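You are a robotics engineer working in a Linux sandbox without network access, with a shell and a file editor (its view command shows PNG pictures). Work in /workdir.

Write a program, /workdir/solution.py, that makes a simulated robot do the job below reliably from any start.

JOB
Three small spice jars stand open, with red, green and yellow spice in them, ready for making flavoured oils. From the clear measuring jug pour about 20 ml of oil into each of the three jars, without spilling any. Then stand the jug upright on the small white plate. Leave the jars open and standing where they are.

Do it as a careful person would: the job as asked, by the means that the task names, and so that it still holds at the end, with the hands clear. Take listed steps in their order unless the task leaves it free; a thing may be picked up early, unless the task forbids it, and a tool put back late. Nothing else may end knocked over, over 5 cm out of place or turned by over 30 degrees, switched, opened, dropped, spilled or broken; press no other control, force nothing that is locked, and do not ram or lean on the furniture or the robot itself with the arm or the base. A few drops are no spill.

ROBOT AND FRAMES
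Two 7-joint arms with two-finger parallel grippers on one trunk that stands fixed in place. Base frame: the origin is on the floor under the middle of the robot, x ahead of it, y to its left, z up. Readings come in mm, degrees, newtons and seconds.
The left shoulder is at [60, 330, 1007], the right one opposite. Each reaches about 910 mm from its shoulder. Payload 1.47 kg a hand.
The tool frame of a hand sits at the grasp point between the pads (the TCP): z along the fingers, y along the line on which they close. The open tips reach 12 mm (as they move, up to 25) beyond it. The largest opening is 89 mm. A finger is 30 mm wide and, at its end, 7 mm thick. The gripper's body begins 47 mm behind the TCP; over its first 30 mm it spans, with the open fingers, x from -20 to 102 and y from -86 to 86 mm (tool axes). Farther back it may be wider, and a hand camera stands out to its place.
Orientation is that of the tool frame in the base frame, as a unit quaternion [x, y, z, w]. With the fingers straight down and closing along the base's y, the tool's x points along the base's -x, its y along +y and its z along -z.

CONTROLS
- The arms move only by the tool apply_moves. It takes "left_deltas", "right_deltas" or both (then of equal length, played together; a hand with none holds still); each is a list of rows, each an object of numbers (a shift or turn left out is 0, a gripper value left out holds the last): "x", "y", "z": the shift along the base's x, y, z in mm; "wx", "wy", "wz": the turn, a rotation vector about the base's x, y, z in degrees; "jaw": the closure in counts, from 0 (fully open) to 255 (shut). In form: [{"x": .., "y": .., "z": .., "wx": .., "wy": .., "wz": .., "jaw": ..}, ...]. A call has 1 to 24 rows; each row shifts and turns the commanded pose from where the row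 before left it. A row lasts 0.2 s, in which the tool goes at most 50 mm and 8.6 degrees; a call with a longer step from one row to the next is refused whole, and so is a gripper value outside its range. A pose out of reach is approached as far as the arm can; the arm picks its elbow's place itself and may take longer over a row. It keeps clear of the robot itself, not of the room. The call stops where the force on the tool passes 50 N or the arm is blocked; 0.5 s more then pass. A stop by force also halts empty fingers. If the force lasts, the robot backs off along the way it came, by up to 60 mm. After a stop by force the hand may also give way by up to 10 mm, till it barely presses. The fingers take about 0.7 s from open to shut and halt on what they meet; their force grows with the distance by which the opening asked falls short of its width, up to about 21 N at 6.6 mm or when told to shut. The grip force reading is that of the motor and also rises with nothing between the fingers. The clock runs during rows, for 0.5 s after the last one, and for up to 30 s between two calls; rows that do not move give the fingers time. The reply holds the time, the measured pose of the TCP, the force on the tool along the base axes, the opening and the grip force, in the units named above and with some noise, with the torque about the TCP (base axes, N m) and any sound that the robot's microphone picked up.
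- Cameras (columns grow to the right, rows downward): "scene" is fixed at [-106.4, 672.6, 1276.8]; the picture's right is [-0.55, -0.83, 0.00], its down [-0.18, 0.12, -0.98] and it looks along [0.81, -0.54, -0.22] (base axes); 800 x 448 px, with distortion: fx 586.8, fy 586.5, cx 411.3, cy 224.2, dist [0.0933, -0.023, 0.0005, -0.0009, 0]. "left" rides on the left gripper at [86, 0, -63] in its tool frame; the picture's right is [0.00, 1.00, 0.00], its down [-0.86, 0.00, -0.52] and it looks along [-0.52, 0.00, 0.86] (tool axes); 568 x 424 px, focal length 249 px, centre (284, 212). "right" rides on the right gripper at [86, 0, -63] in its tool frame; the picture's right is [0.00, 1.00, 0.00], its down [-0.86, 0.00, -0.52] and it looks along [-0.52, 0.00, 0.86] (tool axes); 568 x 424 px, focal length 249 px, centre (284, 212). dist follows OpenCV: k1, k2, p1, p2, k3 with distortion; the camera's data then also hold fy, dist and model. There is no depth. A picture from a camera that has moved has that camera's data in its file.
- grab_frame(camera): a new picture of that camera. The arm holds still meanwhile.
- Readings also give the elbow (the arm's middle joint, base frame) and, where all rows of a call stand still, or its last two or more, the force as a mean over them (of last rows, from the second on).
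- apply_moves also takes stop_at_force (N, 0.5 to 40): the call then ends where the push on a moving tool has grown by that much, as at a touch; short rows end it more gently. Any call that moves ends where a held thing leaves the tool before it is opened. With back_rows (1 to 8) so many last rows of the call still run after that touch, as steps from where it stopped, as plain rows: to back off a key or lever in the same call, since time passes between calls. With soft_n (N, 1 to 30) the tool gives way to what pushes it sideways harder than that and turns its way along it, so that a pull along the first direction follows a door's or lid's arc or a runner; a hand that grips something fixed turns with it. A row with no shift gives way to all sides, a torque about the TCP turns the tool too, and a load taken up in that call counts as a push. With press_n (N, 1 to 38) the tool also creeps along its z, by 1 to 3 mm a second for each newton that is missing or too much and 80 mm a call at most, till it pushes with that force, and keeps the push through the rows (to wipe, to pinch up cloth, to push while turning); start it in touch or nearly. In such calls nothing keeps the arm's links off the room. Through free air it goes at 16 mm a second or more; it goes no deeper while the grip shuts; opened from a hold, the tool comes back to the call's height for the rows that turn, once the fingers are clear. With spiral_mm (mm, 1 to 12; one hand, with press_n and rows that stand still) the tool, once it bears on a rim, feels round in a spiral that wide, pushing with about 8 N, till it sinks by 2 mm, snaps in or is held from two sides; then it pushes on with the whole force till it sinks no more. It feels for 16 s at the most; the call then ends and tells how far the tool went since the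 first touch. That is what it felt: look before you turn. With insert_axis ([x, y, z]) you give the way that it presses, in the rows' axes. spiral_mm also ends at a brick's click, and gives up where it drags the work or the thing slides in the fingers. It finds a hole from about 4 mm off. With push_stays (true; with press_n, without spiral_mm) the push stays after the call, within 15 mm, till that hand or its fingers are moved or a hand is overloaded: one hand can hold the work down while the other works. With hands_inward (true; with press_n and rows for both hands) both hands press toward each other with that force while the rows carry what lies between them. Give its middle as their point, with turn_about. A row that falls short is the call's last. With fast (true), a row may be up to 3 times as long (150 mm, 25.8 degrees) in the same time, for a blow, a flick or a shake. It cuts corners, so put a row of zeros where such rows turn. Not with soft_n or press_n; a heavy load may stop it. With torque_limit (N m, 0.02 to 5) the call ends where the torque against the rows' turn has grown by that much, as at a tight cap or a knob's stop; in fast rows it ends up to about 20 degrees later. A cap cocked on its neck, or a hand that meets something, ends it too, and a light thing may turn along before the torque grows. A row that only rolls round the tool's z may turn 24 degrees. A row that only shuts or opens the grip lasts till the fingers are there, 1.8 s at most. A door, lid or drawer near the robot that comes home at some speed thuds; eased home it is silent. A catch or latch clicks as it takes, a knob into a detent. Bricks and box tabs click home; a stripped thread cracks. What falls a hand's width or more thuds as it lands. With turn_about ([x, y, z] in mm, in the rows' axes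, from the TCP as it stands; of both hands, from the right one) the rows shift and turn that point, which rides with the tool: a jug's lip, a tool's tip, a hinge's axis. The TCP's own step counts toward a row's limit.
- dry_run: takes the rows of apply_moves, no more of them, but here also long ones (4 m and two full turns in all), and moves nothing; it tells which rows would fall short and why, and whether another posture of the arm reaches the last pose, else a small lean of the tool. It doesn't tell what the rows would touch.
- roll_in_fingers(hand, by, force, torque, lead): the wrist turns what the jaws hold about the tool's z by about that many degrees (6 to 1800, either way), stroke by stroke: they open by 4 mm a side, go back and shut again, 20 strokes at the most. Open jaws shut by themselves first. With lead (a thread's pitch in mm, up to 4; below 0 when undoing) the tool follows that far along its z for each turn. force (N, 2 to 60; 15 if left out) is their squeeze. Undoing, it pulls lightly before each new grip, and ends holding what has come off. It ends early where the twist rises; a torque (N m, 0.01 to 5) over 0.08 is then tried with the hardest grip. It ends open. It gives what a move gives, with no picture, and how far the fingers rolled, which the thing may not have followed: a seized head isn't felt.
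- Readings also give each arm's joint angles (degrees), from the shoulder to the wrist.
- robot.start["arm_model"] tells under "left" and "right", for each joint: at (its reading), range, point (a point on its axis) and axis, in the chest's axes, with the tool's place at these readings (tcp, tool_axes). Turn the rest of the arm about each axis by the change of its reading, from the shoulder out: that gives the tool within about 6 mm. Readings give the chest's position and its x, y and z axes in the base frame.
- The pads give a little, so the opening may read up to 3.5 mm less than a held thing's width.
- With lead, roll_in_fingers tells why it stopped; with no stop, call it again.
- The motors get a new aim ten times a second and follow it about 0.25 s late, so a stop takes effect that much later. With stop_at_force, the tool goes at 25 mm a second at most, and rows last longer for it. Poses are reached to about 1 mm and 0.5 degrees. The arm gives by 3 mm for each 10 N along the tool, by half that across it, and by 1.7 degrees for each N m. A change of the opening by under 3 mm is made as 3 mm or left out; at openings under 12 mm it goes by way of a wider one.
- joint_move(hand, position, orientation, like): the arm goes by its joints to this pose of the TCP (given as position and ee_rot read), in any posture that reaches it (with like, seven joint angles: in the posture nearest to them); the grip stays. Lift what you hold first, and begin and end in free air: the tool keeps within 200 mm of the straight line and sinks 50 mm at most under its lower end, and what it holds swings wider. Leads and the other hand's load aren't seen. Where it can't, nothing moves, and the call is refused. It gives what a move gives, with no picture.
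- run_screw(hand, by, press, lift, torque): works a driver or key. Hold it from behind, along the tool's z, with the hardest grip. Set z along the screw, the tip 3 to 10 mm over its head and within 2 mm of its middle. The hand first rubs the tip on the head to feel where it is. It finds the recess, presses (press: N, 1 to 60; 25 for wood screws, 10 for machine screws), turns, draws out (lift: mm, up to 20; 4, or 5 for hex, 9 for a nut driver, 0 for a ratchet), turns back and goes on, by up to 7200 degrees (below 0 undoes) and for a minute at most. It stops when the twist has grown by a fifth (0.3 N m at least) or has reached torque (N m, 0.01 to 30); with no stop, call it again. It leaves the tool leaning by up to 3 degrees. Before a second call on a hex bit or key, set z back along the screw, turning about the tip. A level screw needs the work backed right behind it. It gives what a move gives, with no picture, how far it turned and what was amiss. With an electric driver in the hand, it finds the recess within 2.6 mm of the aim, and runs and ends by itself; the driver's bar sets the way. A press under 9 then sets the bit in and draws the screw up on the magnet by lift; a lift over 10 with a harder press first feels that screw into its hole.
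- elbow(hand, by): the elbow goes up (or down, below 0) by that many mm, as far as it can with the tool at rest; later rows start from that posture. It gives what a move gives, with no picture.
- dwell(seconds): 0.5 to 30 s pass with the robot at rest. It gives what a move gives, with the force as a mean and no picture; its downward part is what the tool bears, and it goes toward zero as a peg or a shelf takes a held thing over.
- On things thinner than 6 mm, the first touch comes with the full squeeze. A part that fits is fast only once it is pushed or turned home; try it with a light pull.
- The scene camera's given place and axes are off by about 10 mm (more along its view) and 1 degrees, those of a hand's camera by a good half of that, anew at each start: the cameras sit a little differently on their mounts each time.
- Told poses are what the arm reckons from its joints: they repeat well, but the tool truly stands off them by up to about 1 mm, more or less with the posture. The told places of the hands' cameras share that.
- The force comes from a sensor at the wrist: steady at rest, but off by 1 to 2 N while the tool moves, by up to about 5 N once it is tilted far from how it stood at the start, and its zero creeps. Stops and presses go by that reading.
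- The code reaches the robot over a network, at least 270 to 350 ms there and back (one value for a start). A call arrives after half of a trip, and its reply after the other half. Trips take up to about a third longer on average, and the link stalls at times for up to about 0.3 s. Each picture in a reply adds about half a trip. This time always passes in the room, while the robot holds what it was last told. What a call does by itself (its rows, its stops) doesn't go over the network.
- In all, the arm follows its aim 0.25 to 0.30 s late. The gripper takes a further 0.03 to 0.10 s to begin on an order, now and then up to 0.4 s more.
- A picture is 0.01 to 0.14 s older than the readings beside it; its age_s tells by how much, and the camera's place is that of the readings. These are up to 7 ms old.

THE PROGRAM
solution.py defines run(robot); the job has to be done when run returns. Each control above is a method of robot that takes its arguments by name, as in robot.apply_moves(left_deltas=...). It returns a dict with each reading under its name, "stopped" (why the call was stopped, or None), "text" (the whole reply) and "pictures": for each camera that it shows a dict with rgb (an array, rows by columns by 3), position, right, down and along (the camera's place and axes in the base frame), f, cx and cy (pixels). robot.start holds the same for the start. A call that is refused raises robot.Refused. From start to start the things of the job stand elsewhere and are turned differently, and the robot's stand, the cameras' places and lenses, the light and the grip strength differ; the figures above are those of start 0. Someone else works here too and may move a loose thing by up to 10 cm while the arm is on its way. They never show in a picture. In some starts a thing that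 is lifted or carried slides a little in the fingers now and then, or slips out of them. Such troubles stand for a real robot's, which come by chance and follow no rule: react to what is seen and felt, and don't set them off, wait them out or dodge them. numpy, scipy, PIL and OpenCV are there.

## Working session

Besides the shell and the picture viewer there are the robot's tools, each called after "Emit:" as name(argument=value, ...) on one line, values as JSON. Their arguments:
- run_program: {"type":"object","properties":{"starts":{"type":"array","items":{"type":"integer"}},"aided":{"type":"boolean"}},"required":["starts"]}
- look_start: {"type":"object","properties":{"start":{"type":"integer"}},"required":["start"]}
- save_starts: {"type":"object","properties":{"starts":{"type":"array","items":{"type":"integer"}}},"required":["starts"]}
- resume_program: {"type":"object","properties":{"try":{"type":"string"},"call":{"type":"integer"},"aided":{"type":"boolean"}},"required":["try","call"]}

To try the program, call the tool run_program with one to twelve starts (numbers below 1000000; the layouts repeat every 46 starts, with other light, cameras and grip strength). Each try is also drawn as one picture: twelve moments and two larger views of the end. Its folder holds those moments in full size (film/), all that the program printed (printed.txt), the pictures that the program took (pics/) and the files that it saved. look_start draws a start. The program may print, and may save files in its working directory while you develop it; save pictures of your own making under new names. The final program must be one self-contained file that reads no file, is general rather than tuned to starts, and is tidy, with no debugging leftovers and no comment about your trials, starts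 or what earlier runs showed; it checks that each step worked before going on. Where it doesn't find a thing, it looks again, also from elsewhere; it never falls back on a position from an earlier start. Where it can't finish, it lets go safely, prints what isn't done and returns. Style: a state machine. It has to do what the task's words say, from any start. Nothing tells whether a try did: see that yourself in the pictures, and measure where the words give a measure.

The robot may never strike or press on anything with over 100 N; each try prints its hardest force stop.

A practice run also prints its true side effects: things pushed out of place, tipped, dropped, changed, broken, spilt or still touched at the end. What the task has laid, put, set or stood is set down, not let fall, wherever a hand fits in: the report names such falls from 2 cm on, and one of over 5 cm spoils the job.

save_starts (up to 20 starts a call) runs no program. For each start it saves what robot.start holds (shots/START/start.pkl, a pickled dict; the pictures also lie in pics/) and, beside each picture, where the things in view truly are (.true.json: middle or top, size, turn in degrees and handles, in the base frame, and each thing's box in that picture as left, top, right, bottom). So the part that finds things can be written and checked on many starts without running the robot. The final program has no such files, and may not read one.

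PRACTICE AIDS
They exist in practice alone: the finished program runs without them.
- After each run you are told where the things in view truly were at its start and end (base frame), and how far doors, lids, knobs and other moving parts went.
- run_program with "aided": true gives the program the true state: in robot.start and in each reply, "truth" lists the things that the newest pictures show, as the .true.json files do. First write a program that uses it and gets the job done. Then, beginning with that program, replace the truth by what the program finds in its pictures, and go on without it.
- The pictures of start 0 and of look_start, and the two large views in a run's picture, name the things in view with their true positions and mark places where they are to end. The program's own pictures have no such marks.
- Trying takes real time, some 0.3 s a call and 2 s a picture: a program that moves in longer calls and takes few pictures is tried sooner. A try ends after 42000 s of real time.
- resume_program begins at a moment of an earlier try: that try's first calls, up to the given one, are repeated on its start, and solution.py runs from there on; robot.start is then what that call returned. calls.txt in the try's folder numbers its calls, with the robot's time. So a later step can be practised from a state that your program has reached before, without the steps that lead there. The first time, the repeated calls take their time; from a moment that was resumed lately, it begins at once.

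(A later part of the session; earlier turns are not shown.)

View /workdir/v/a.png

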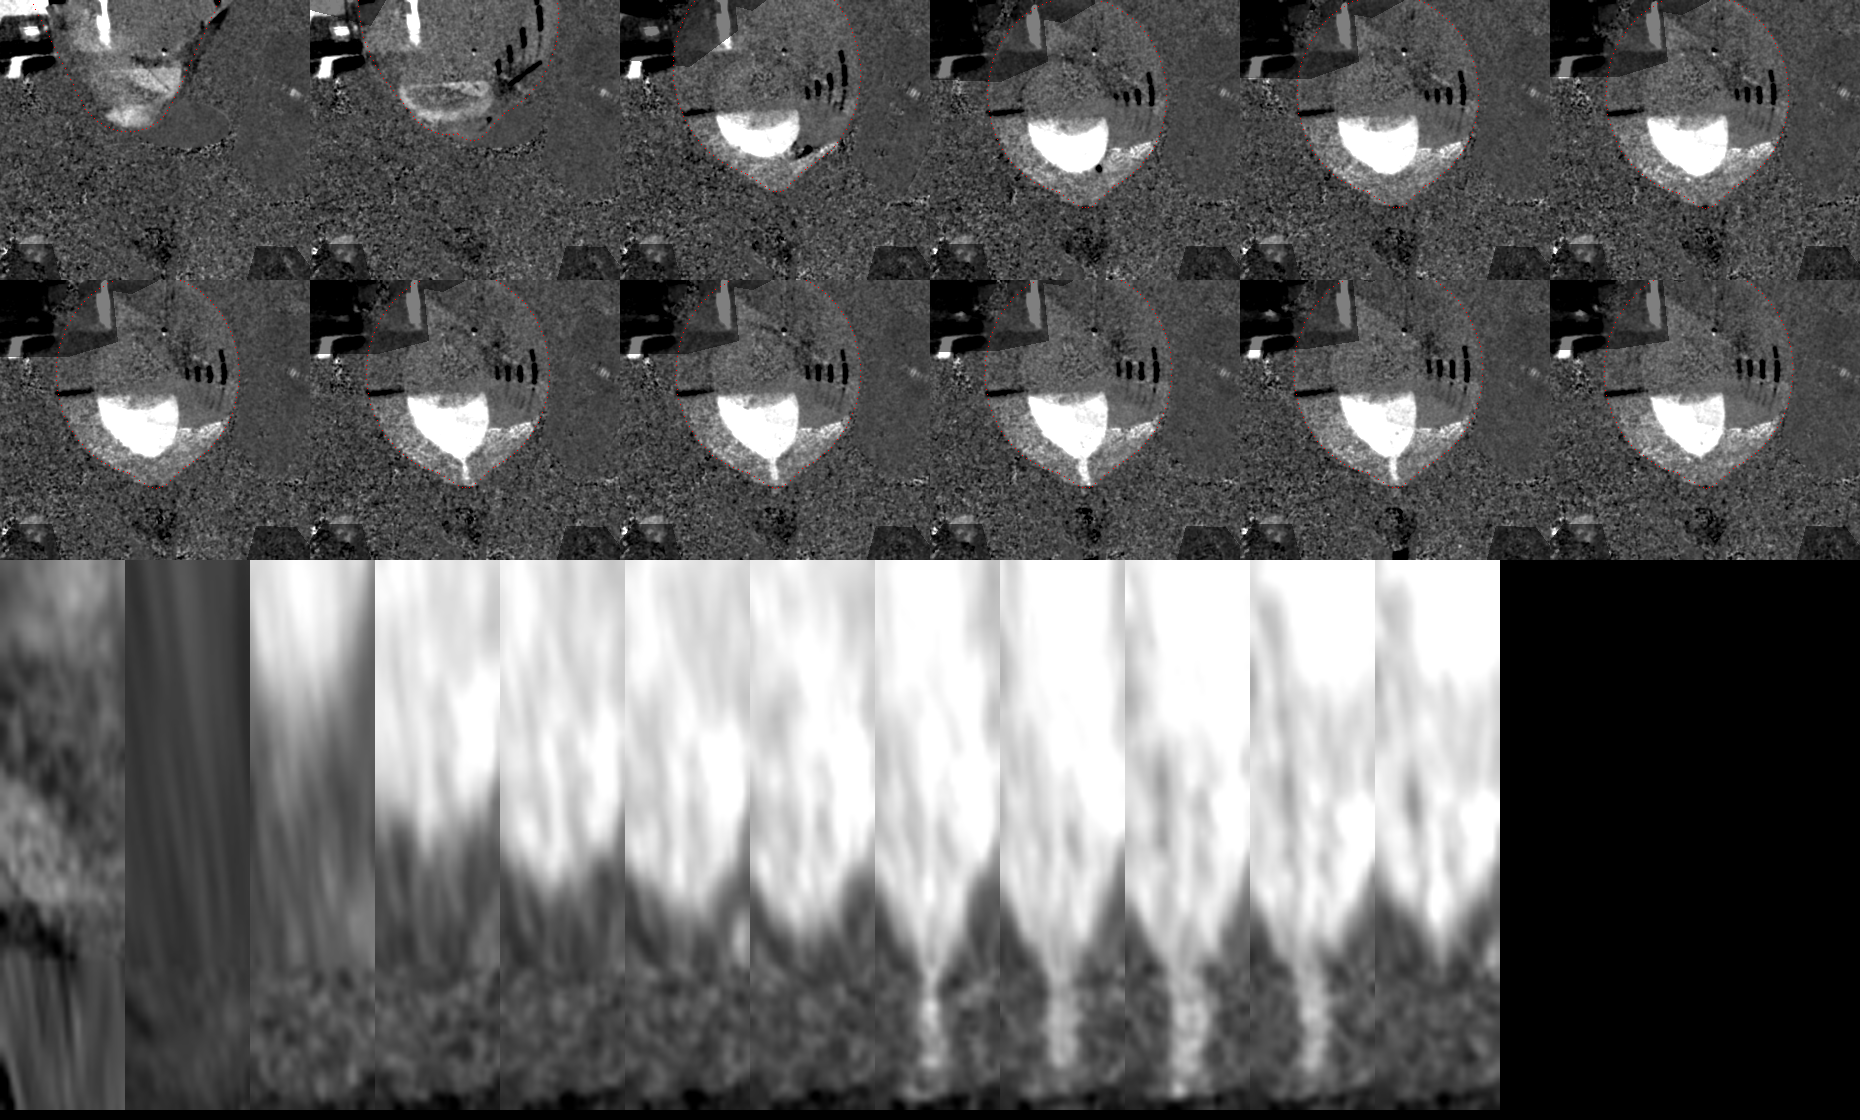

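```bash
cd /workdir && ls && ls src dev runs | head -100 && wc -l src/*.py
```

```text
c0.npy
c7.npy
dev
mont.py
pics
runs
shots
solution.py
src
start0
summ.py
t1.py
t10.py
t11.py
t12.py
t13.py
t14.py
t15.py
t16.py
t17.py
t18.py
t2.py
t3.py
t4.py
t5.py
t6.py
t7.py
t8.py
t9.py
v
dev:
base.py
e1.py
e2.py
e3.py
e4.py
e4c.py
e5.py
e6.py
e7.py
e8.py
kin.py
lab.py
vis.py

runs:
004_start0
005_start7
006_start0
006_start7
007_start7
008_start7
009_start7
010_start7
011_start7
012_start7
013_start7
014_start7
015_start7
016_start7
017_start7
018_start34
018_start4
019_start1
019_start11
019_start13
019_start16
019_start23
019_start28
019_start31
019_start32
019_start44
019_start45
019_start5
019_start8

src:
p0_head.py
p1_shapes.py
p2_arm.py
p3_views.py
p4_find.py
p5_counter.py
p6_plan.py
p7_watch.py
   71 src/p0_head.py
   83 src/p1_shapes.py
  196 src/p2_arm.py
  128 src/p3_views.py
  142 src/p4_find.py
  132 src/p5_counter.py
  171 src/p6_plan.py
   40 src/p7_watch.py
  963 total
```

```bash
cd /workdir && cat src/p0_head.py src/p1_shapes.py src/p2_arm.py
```

```text
"""Pour 20 ml of oil from the measuring jug into each spice jar, then stand the jug on the plate.

One hand holds the jug by its handle while the other hand's camera watches the spout. The tilt at
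which the oil starts to run tells how much is in the jug, and the jug's shape tells how much
further it has to tilt to give one dose. Lengths are in mm and poses are 4 x 4 matrices.
"""
from collections import namedtuple

import cv2
import numpy as np
from numpy.linalg import inv, norm
from scipy import ndimage
from scipy.optimize import brentq, least_squares, minimize
from scipy.spatial.distance import cdist
from scipy.spatial.transform import Rotation


# ---------------------------------------------------------------------------------- geometry

def unit(v):
    v = np.asarray(v, float)
    return v / norm(v, axis=-1, keepdims=True)


def pose(position=(0, 0, 0), axes=np.eye(3)):
    result = np.eye(4)
    result[:3, :3], result[:3, 3] = axes, position
    return result


def shift(x=0.0, y=0.0, z=0.0):
    return pose((x, y, z))


def turn(x=0.0, y=0.0, z=0.0):
    """The turn by a rotation vector in degrees."""
    return pose(axes=Rotation.from_rotvec([x, y, z], degrees=True).as_matrix())


def placed(frame, points):
    return np.asarray(points, float) @ frame[:3, :3].T + frame[:3, 3]


def step_between(a, b):
    """The shift and the rotation vector (degrees) from pose a to pose b, along the base's axes."""
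    spin = Rotation.from_matrix(b[:3, :3] @ a[:3, :3].T).as_rotvec(degrees=True)
    return b[:3, 3] - a[:3, 3], spin


def ring(radius, z, count):
    angle = np.arange(count) * 2 * np.pi / count
    return np.c_[radius * np.cos(angle), radius * np.sin(angle), np.full(count, float(z))]


def box(xs, ys, zs):
    return np.array([[x, y, z] for x in xs for y in ys for z in zs], float)


def tilt_of(frame):
    return np.degrees(np.arccos(np.clip(frame[..., 2, 2], -1, 1)))


def yaw_of(frame):
    """The heading of a frame that may be tilted about its own y."""
    return np.degrees(np.arctan2(-frame[..., 0, 1], frame[..., 1, 1]))


def upright(frame):
    return shift(*frame[:3, 3]) @ turn(z=yaw_of(frame))


# ------------------------------------------------------------------------ shapes of the things

HANDS = ("left", "right")
OTHER = {"left": "right", "right": "left"}
CAMERA = shift(86, 0, -63) @ turn(y=-31.16) @ turn(z=90)  # axes: right, down, along
JAW_NARROW, JAW_WIDE, JAW_SHUT = 175, 130, 255

# Balls (x, y, z, radius) round the hand, in the tool frame.
HAND_BALLS = np.array([
    [0, 0, 8, 24], [0, 0, -20, 30], [0, 45, -48, 22], [0, -45, -48, 22], [0, 22, -72, 36],
    [0, -22, -72, 36], [0, 15, -115, 42], [0, -15, -115, 42], [0, 0, -155, 45], [0, 0, -200, 45],
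    [0, 0, -250, 50], [91, 0, -79, 24], [55, 0, -105, 18], [-42, 0, -95, 26]], float)


def looking(eye, target, heading):
    """The tool pose whose camera looks from eye at target, the picture's top toward heading."""
    along = unit(np.subtract(target, eye))
    right = unit(np.cross(along, heading))
    return pose(eye, np.c_[right, np.cross(along, right), along]) @ inv(CAMERA)



WORK_AREA = (200, -700), (1120, 680)  # what the arms can reach, as corners in x and y
USUAL_COUNTER_HEIGHT, TALLEST_THING, TAP_HEIGHT = 900.0, 290, 380

# Each spice's hue, how far that may be off, and its saturation.
SPICES = {"red": (2, 12, 0.55), "green": (92, 22, 0.35), "yellow": (37, 7, 0.6)}
JAR_RADIUS, JAR_HEIGHT, SPICE_HEIGHT = 21.5, 100.0, 67.0
SPICE = [np.r_[ring(21, 1.5, 20), ring(20, SPICE_HEIGHT, 20)]]
PLATE_RADIUS, PLATE_HEIGHT, PLATE_FLOOR = 99.0, 20.0, 9.0
PLATE = [ring(PLATE_RADIUS, PLATE_HEIGHT - 1, 40)]

# The jug's frame: z up its axis from the middle of its base, x toward the handle.
JUG_BODY = np.r_[ring(51, 0, 36), ring(59.5, 145, 36)]
JUG_SPOUT = np.r_[box([-69.5], (-5, 5), [145]), box([-55], (-22, 22), [145]),
                  [[-71, 0, 145], [-58, 0, 120]]]
JUG_HANDLE = [box((59, 98), (-10, 10), (128, 139)), box((90, 102), (-10, 10), (28, 132))]
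JUG = [JUG_BODY, JUG_SPOUT] + JUG_HANDLE
LIP, WEIR = np.array([-71.0, 0, 145]), np.array([-55.9, 0, 120])
JUG_BALLS = np.concatenate([ring(43 + 0.058 * z, z, 8) for z in (9, 52, 94, 136)]
                           + [[[0, 0, 12], [-60, 0, 135], [96, 0, 40], [96, 0, 127]]])
JUG_BALLS = np.c_[JUG_BALLS, np.full(len(JUG_BALLS), 14)]
OIL_TINTS = 0.015, 0.045, 0.09, 0.13  # oil lies between the middle two

# A grip: the tool in the standing jug's frame, and the lifted jug, which sags, in the tool's.
# The handle is taken from either side, with one finger inside it. The rim is taken from above,
# only to bring the handle within reach.
Grip = namedtuple("Grip", "tool held by_handle")
BAR = shift(96.5, 0, 88)
GRIPS = [Grip(BAR @ tool, inv(tool) @ turn(y=-1.9) @ inv(BAR), True)
         for tool in (turn(z=side) @ turn(y=-115) @ shift(z=-16) for side in (90, -90))]
GRIPS += [Grip(tool, inv(tool), False)
          for tool in (turn(z=side) @ shift(58, 0, 137) @ turn(y=183) @ turn(z=roll)
                       for side in (90, -90) for roll in (90, -90))]

DOSE = 20.0  # ml
POUR_TILTS = 0, 20, 40, 52, 58, 62, 72, 82
LIP_HEIGHTS = 185, 160, 105, 50, 25, 12, 12, 12  # over the jar's mouth, at these tilts


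def inner_radius(z):
    return 49.3 + 0.055 * z


def oil_volume(tilt, front=WEIR[2]):
    """The ml in the tilted jug when the oil has crept up the wall to that height."""
    z = np.arange(2.75, LIP[2], 0.5)
    radius = inner_radius(z)
    surface = (front - z) / np.tan(np.radians(tilt)) - inner_radius(front)
    angle = np.arccos(np.clip(-surface / radius, -1, 1))
    return (radius ** 2 * (angle - np.sin(2 * angle) / 2)).sum() * 0.5 / 1000


def brim_tilt(volume):
    """The tilt at which that much oil is just about to run."""
    return brentq(lambda tilt: oil_volume(tilt) - np.clip(volume, 1, 600), 20, 89)


def pouring(mouth, heading, tilt):
    """The pose of the jug with its lip over a jar's mouth and its handle toward the heading."""
    lip = mouth + [0, 0, np.interp(tilt, POUR_TILTS, LIP_HEIGHTS)]
    return shift(*lip) @ turn(z=heading) @ turn(y=-tilt) @ shift(*-LIP)

# ------------------------------------------------------------------- kinematics and free ways

Way = namedtuple("Way", "goal poses posture length")


class Arm:
    """The kinematics of one arm, worked out for many postures (rows of radians) at once."""

    JOINT_EASE = np.array([1, 1, 0.4, 1, 1, 1, 1])
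    WRIST_SEEDS = np.radians([[0, 30], [0, -35], [80, 65], [-80, 65], [70, -55], [-70, -55]])

    def __init__(self, start, hand):
        model, chest = start["arm_model"][hand], np.array(start["chest position"])
        self.home = np.radians(model["at"])
        self.low, self.high = np.radians(np.array(model["range"]) + [5, -5]).T
        self.points, self.axes = np.array(model["point"]) + chest, unit(model["axis"])
        tool_axes = Rotation.from_matrix(np.array(model["tool_axes"]).T).as_matrix()
        self.tool = pose(np.array(model["tcp"]) + chest, tool_axes)
        self.cross = np.cross(np.eye(3), self.axes[:, None])
        self.shoulder = self.points[0]
        self.low[3] = np.radians(36)  # the elbow stays bent

    def forward(self, q):
        """The tool's poses, and a point on each joint's axis with that axis."""
        angle = (np.atleast_2d(q) - self.home)[..., None, None]
        turns = (np.eye(3) + np.sin(angle) * self.cross
                 + (1 - np.cos(angle)) * (self.cross @ self.cross))
        frame = np.tile(np.eye(4), (len(turns), 1, 1))
        points, axes = np.empty((2, len(turns), 7, 3))
        rot, origin = frame[:, :3, :3], frame[:, :3, 3]
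        for i in range(7):
            points[:, i], axes[:, i] = rot @ self.points[i] + origin, rot @ self.axes[i]
            rot = rot @ turns[:, i]
            origin = points[:, i] - rot @ self.points[i]
        frame[:, :3, :3], frame[:, :3, 3] = rot, origin
        return frame @ self.tool, points, axes

    def solve(self, goals, seeds, rounds=40, ease=np.ones(7), wrap=False):
        """Postures near the seeds that put the tool at the goals, and which of them do."""
        q, done = np.array(seeds, float), np.zeros(len(seeds), bool)
        for _ in range(rounds):
            busy = np.flatnonzero(~done)
            if not len(busy):
                break
            tool, points, axes = self.forward(q[busy])
            lack = goals[busy, :3, :3] @ tool[:, :3, :3].transpose(0, 2, 1)
            sine = (lack - lack.transpose(0, 2, 1))[:, [2, 0, 1], [1, 2, 0]] / 2
            size = norm(sine, axis=1) + 1e-12
            spin = np.arctan2(size, (np.trace(lack, axis1=1, axis2=2) - 1) / 2) / size
            error = np.c_[(goals[busy, :3, 3] - tool[:, :3, 3]) / 300, sine * spin[:, None]]
            done[busy] = np.abs(error).max(1) < 2e-3
            lever = np.cross(axes, tool[:, None, :3, 3] - points) / 300
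            jacobian = np.concatenate([lever, axes], 2) * ease[:, None]
            square = jacobian.transpose(0, 2, 1) @ jacobian + 2e-3 * np.eye(6)
            change = (jacobian @ np.linalg.solve(square, error[..., None]))[..., 0] * ease
            q[busy] += change / np.maximum(1, np.abs(change).max(1, keepdims=True) / 0.4)
            if wrap:
                q[:, 6] = np.where(np.abs(q[:, 6]) > np.pi, -q[:, 6], q[:, 6])
            q = np.clip(q, self.low, self.high)
        return q, done

    def postures(self, goals):
        """Elbow-up postures for the goals: the goal's index for each, and the posture."""
        goals = np.asarray(goals)
        index = np.repeat(np.arange(len(goals)), len(self.WRIST_SEEDS))
        goals = goals[index]
        wrist = goals[:, :3, 3] - 247 * goals[:, :3, 2] - self.shoulder
        seeds = np.tile(np.radians([0, 0, 0, 105, 0, 0, 0]), (len(index), 1))
        seeds[:, 0] = np.arctan2(wrist[:, 1], np.maximum(wrist[:, 0], 80)) * self.axes[0, 2]
        seeds[:, 4:6] = np.resize(self.WRIST_SEEDS, (len(index), 2))
        tool, _, axes = self.forward(seeds)
        have, want = tool[:, :3, 0], goals[:, :3, 0]
        seeds[:, 6] = np.arctan2((np.cross(have, want) * axes[:, 6]).sum(1), (have * want).sum(1))
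        near = norm(wrist, axis=1) < 730
        q, done = self.solve(goals[near], seeds[near], 30, self.JOINT_EASE, wrap=True)
        index, q = index[near][done], q[done]
        distinct = np.unique(np.c_[index, np.round(q / 0.6)], axis=0, return_index=True)[1]
        return index[distinct], q[distinct]

    def strain(self, q):
        """How awkward postures are: the elbow swung aside, the wrist wound up, joints near ends."""
        room = np.minimum(q - self.low, self.high - q)
        return q ** 2 @ [0.05, 0, 1, 0, 0.2, 0, 0.05] + (np.clip(1 - room / 0.3, 0, 1) ** 2).sum(-1) * 3

    def balls(self, q, on_tool):
        """Centres and radii of balls round the links (the first 9) and round what the tool bears."""
        tool, points, _ = self.forward(q)
        shoulder, upper, elbow, wrist = points[:, [0, 2, 3, 4]].transpose(1, 0, 2)
        links = [shoulder - [0, 0, 130], shoulder, (shoulder + upper) / 2, elbow]
        links += [elbow + (wrist - elbow) * part for part in (0.25, 0.45, 0.63, 0.8, 1)]
        borne = on_tool[:, :3] @ tool[:, :3, :3].transpose(0, 2, 1) + tool[:, None, :3, 3]
        radii = np.r_[80, 105, 85, 105, 90, 75, 72, 75, 82, on_tool[:, 3]]
        return np.concatenate([np.stack(links, 1), borne], 1), radii

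    def ball_list(self, q, on_tool):
        centres, radii = self.balls(q, on_tool)
        return np.c_[centres.reshape(-1, 3), np.tile(radii, len(centres))]


class Space:
    """What one arm, with the balls on its tool, has to keep clear of."""

    MAST = np.array([[-55, 0, z, 50] for z in range(820, 1600, 70)], float)

    def __init__(self, arm, on_tool, distance, other_arm=np.empty((0, 4))):
        self.arm, self.on_tool, self.distance = arm, on_tool, distance
        self.fixed = np.r_[self.MAST, other_arm]

    def clearance(self, q):
        centres, radii = self.arm.balls(q, self.on_tool)
        gap = self.distance(centres)
        squares = ((centres ** 2).sum(2)[..., None] + (self.fixed[:, :3] ** 2).sum(1)
                   - 2 * centres @ self.fixed[:, :3].T)
        gap = np.minimum(gap, (np.sqrt(np.abs(squares)) - self.fixed[:, 3]).min(2))
        own = norm(centres[:, 9:, None] - centres[:, None, :5], axis=3) - radii[:5]
        gap[:, 9:] = np.minimum(gap[:, 9:], own.min(2))
        return (gap - radii)[:, 2:].min(1)

    def travel(self, q, goals, margin):
        """Go straight from each posture to its goal, as rows do: last postures, least gaps.

        A way is given up where its gap falls under the margin or the arm cannot follow.
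        """
        q = np.array(q)
        starts = self.arm.forward(q)[0]
        moves = goals[:, :3, 3] - starts[:, :3, 3]
        spins = goals[:, :3, :3] @ starts[:, :3, :3].transpose(0, 2, 1)
        spins = Rotation.from_matrix(spins).as_rotvec(degrees=True)
        steps = np.floor(np.maximum(norm(moves, axis=1) / 35, norm(spins, axis=1) / 8)) + 1
        least = np.full(len(q), np.inf)
        for step in range(1, int(steps.max(initial=0)) + 1):
            busy = np.flatnonzero((step <= steps) & (least >= margin))
            if not len(busy):
                break
            part = step / steps[busy, None]
            aims = starts[busy]
            aims[:, :3, 3] += part * moves[busy]
            spin = Rotation.from_rotvec(part * spins[busy], degrees=True).as_matrix()
            aims[:, :3, :3] = spin @ aims[:, :3, :3]
            after, done = self.arm.solve(aims, q[busy], 10)
            done &= np.abs(after - q[busy]).max(1) < 0.6
            gap = np.where(done, self.clearance(after), -np.inf)
            q[busy], least[busy] = after, np.minimum(least[busy], gap)
        return q, least

    def rate(self, q, strokes, margin=12.0):
        """Follow each stroke (a list of poses) from its posture: the postures passed, the cost.

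        The cost grows with strain and with nearness to things, and is infinite where it fails.
        """
        q, least, trail = np.array(q), self.clearance(q), []
        for goals in strokes.transpose(1, 0, 2, 3):
            busy = np.flatnonzero(least >= margin)
            if len(busy):
                q[busy], gap = self.travel(q[busy], goals[busy], margin)
                least[busy] = np.minimum(least[busy], gap)
            trail.append(q.copy())
        trails = np.stack(trail, 1)
        cost = self.arm.strain(trails).max(1) + np.clip(40 - least, 0, 40) / 20
        return trails, np.where(least >= margin, cost, np.inf)

    def ways(self, q, goals, rng, level=False, detours=1, margin=20.0, tries=200):
        """Ways from posture q to the goals, over random poses in between.

        With level, the poses in between differ from the start by a turn about the vertical only.
        """
        nodes = [Way(None, [], q, 0.0)]
        leave = min(margin, self.clearance(q)[0] - 3)

        def extend(parents, targets, labels):
            before = np.array([parent.posture for parent in parents])
            need = np.array([margin if parent.poses else leave for parent in parents])
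            after, least = self.travel(before, np.array(targets), need)
            good = (least >= need) & (self.clearance(after) >= margin)
            return [Way(labels[k], parents[k].poses + [targets[k]], after[k],
                        parents[k].length + norm(after[k] - before[k]) + 0.5)
                    for k in np.flatnonzero(good)]

        for _ in range(detours):
            parents = [nodes[k] for k in rng.integers(len(nodes), size=tries // 3)]
            targets = self.arm.forward([parent.posture for parent in parents])[0]
            for target in targets:
                move, spin = step_between(target, goals[rng.integers(len(goals))])
                wild, part = rng.uniform(0.1, 1), max(0, rng.uniform(-0.3, 1))
                spin = spin * part + rng.normal(size=3) * wild * [30, 30, 80]
                place = target[:3, 3] + move * part + rng.normal(size=3) * wild * [110, 130, 50]
                target[:] = turn(*(spin * [0, 0, 1] if level else spin)) @ target
                target[:3, 3] = place + [0, 0, 50 * wild]
            nodes += extend(parents, targets, [None] * len(parents))
        pairs = [(nodes[0], k) for k in range(len(goals))]
        pairs += [(nodes[1 + k // len(goals)], k % len(goals))
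                  for k in rng.permutation((len(nodes) - 1) * len(goals))[:tries]]
        parents, labels = zip(*pairs)
        return extend(parents, [goals[k] for k in labels], labels)
```

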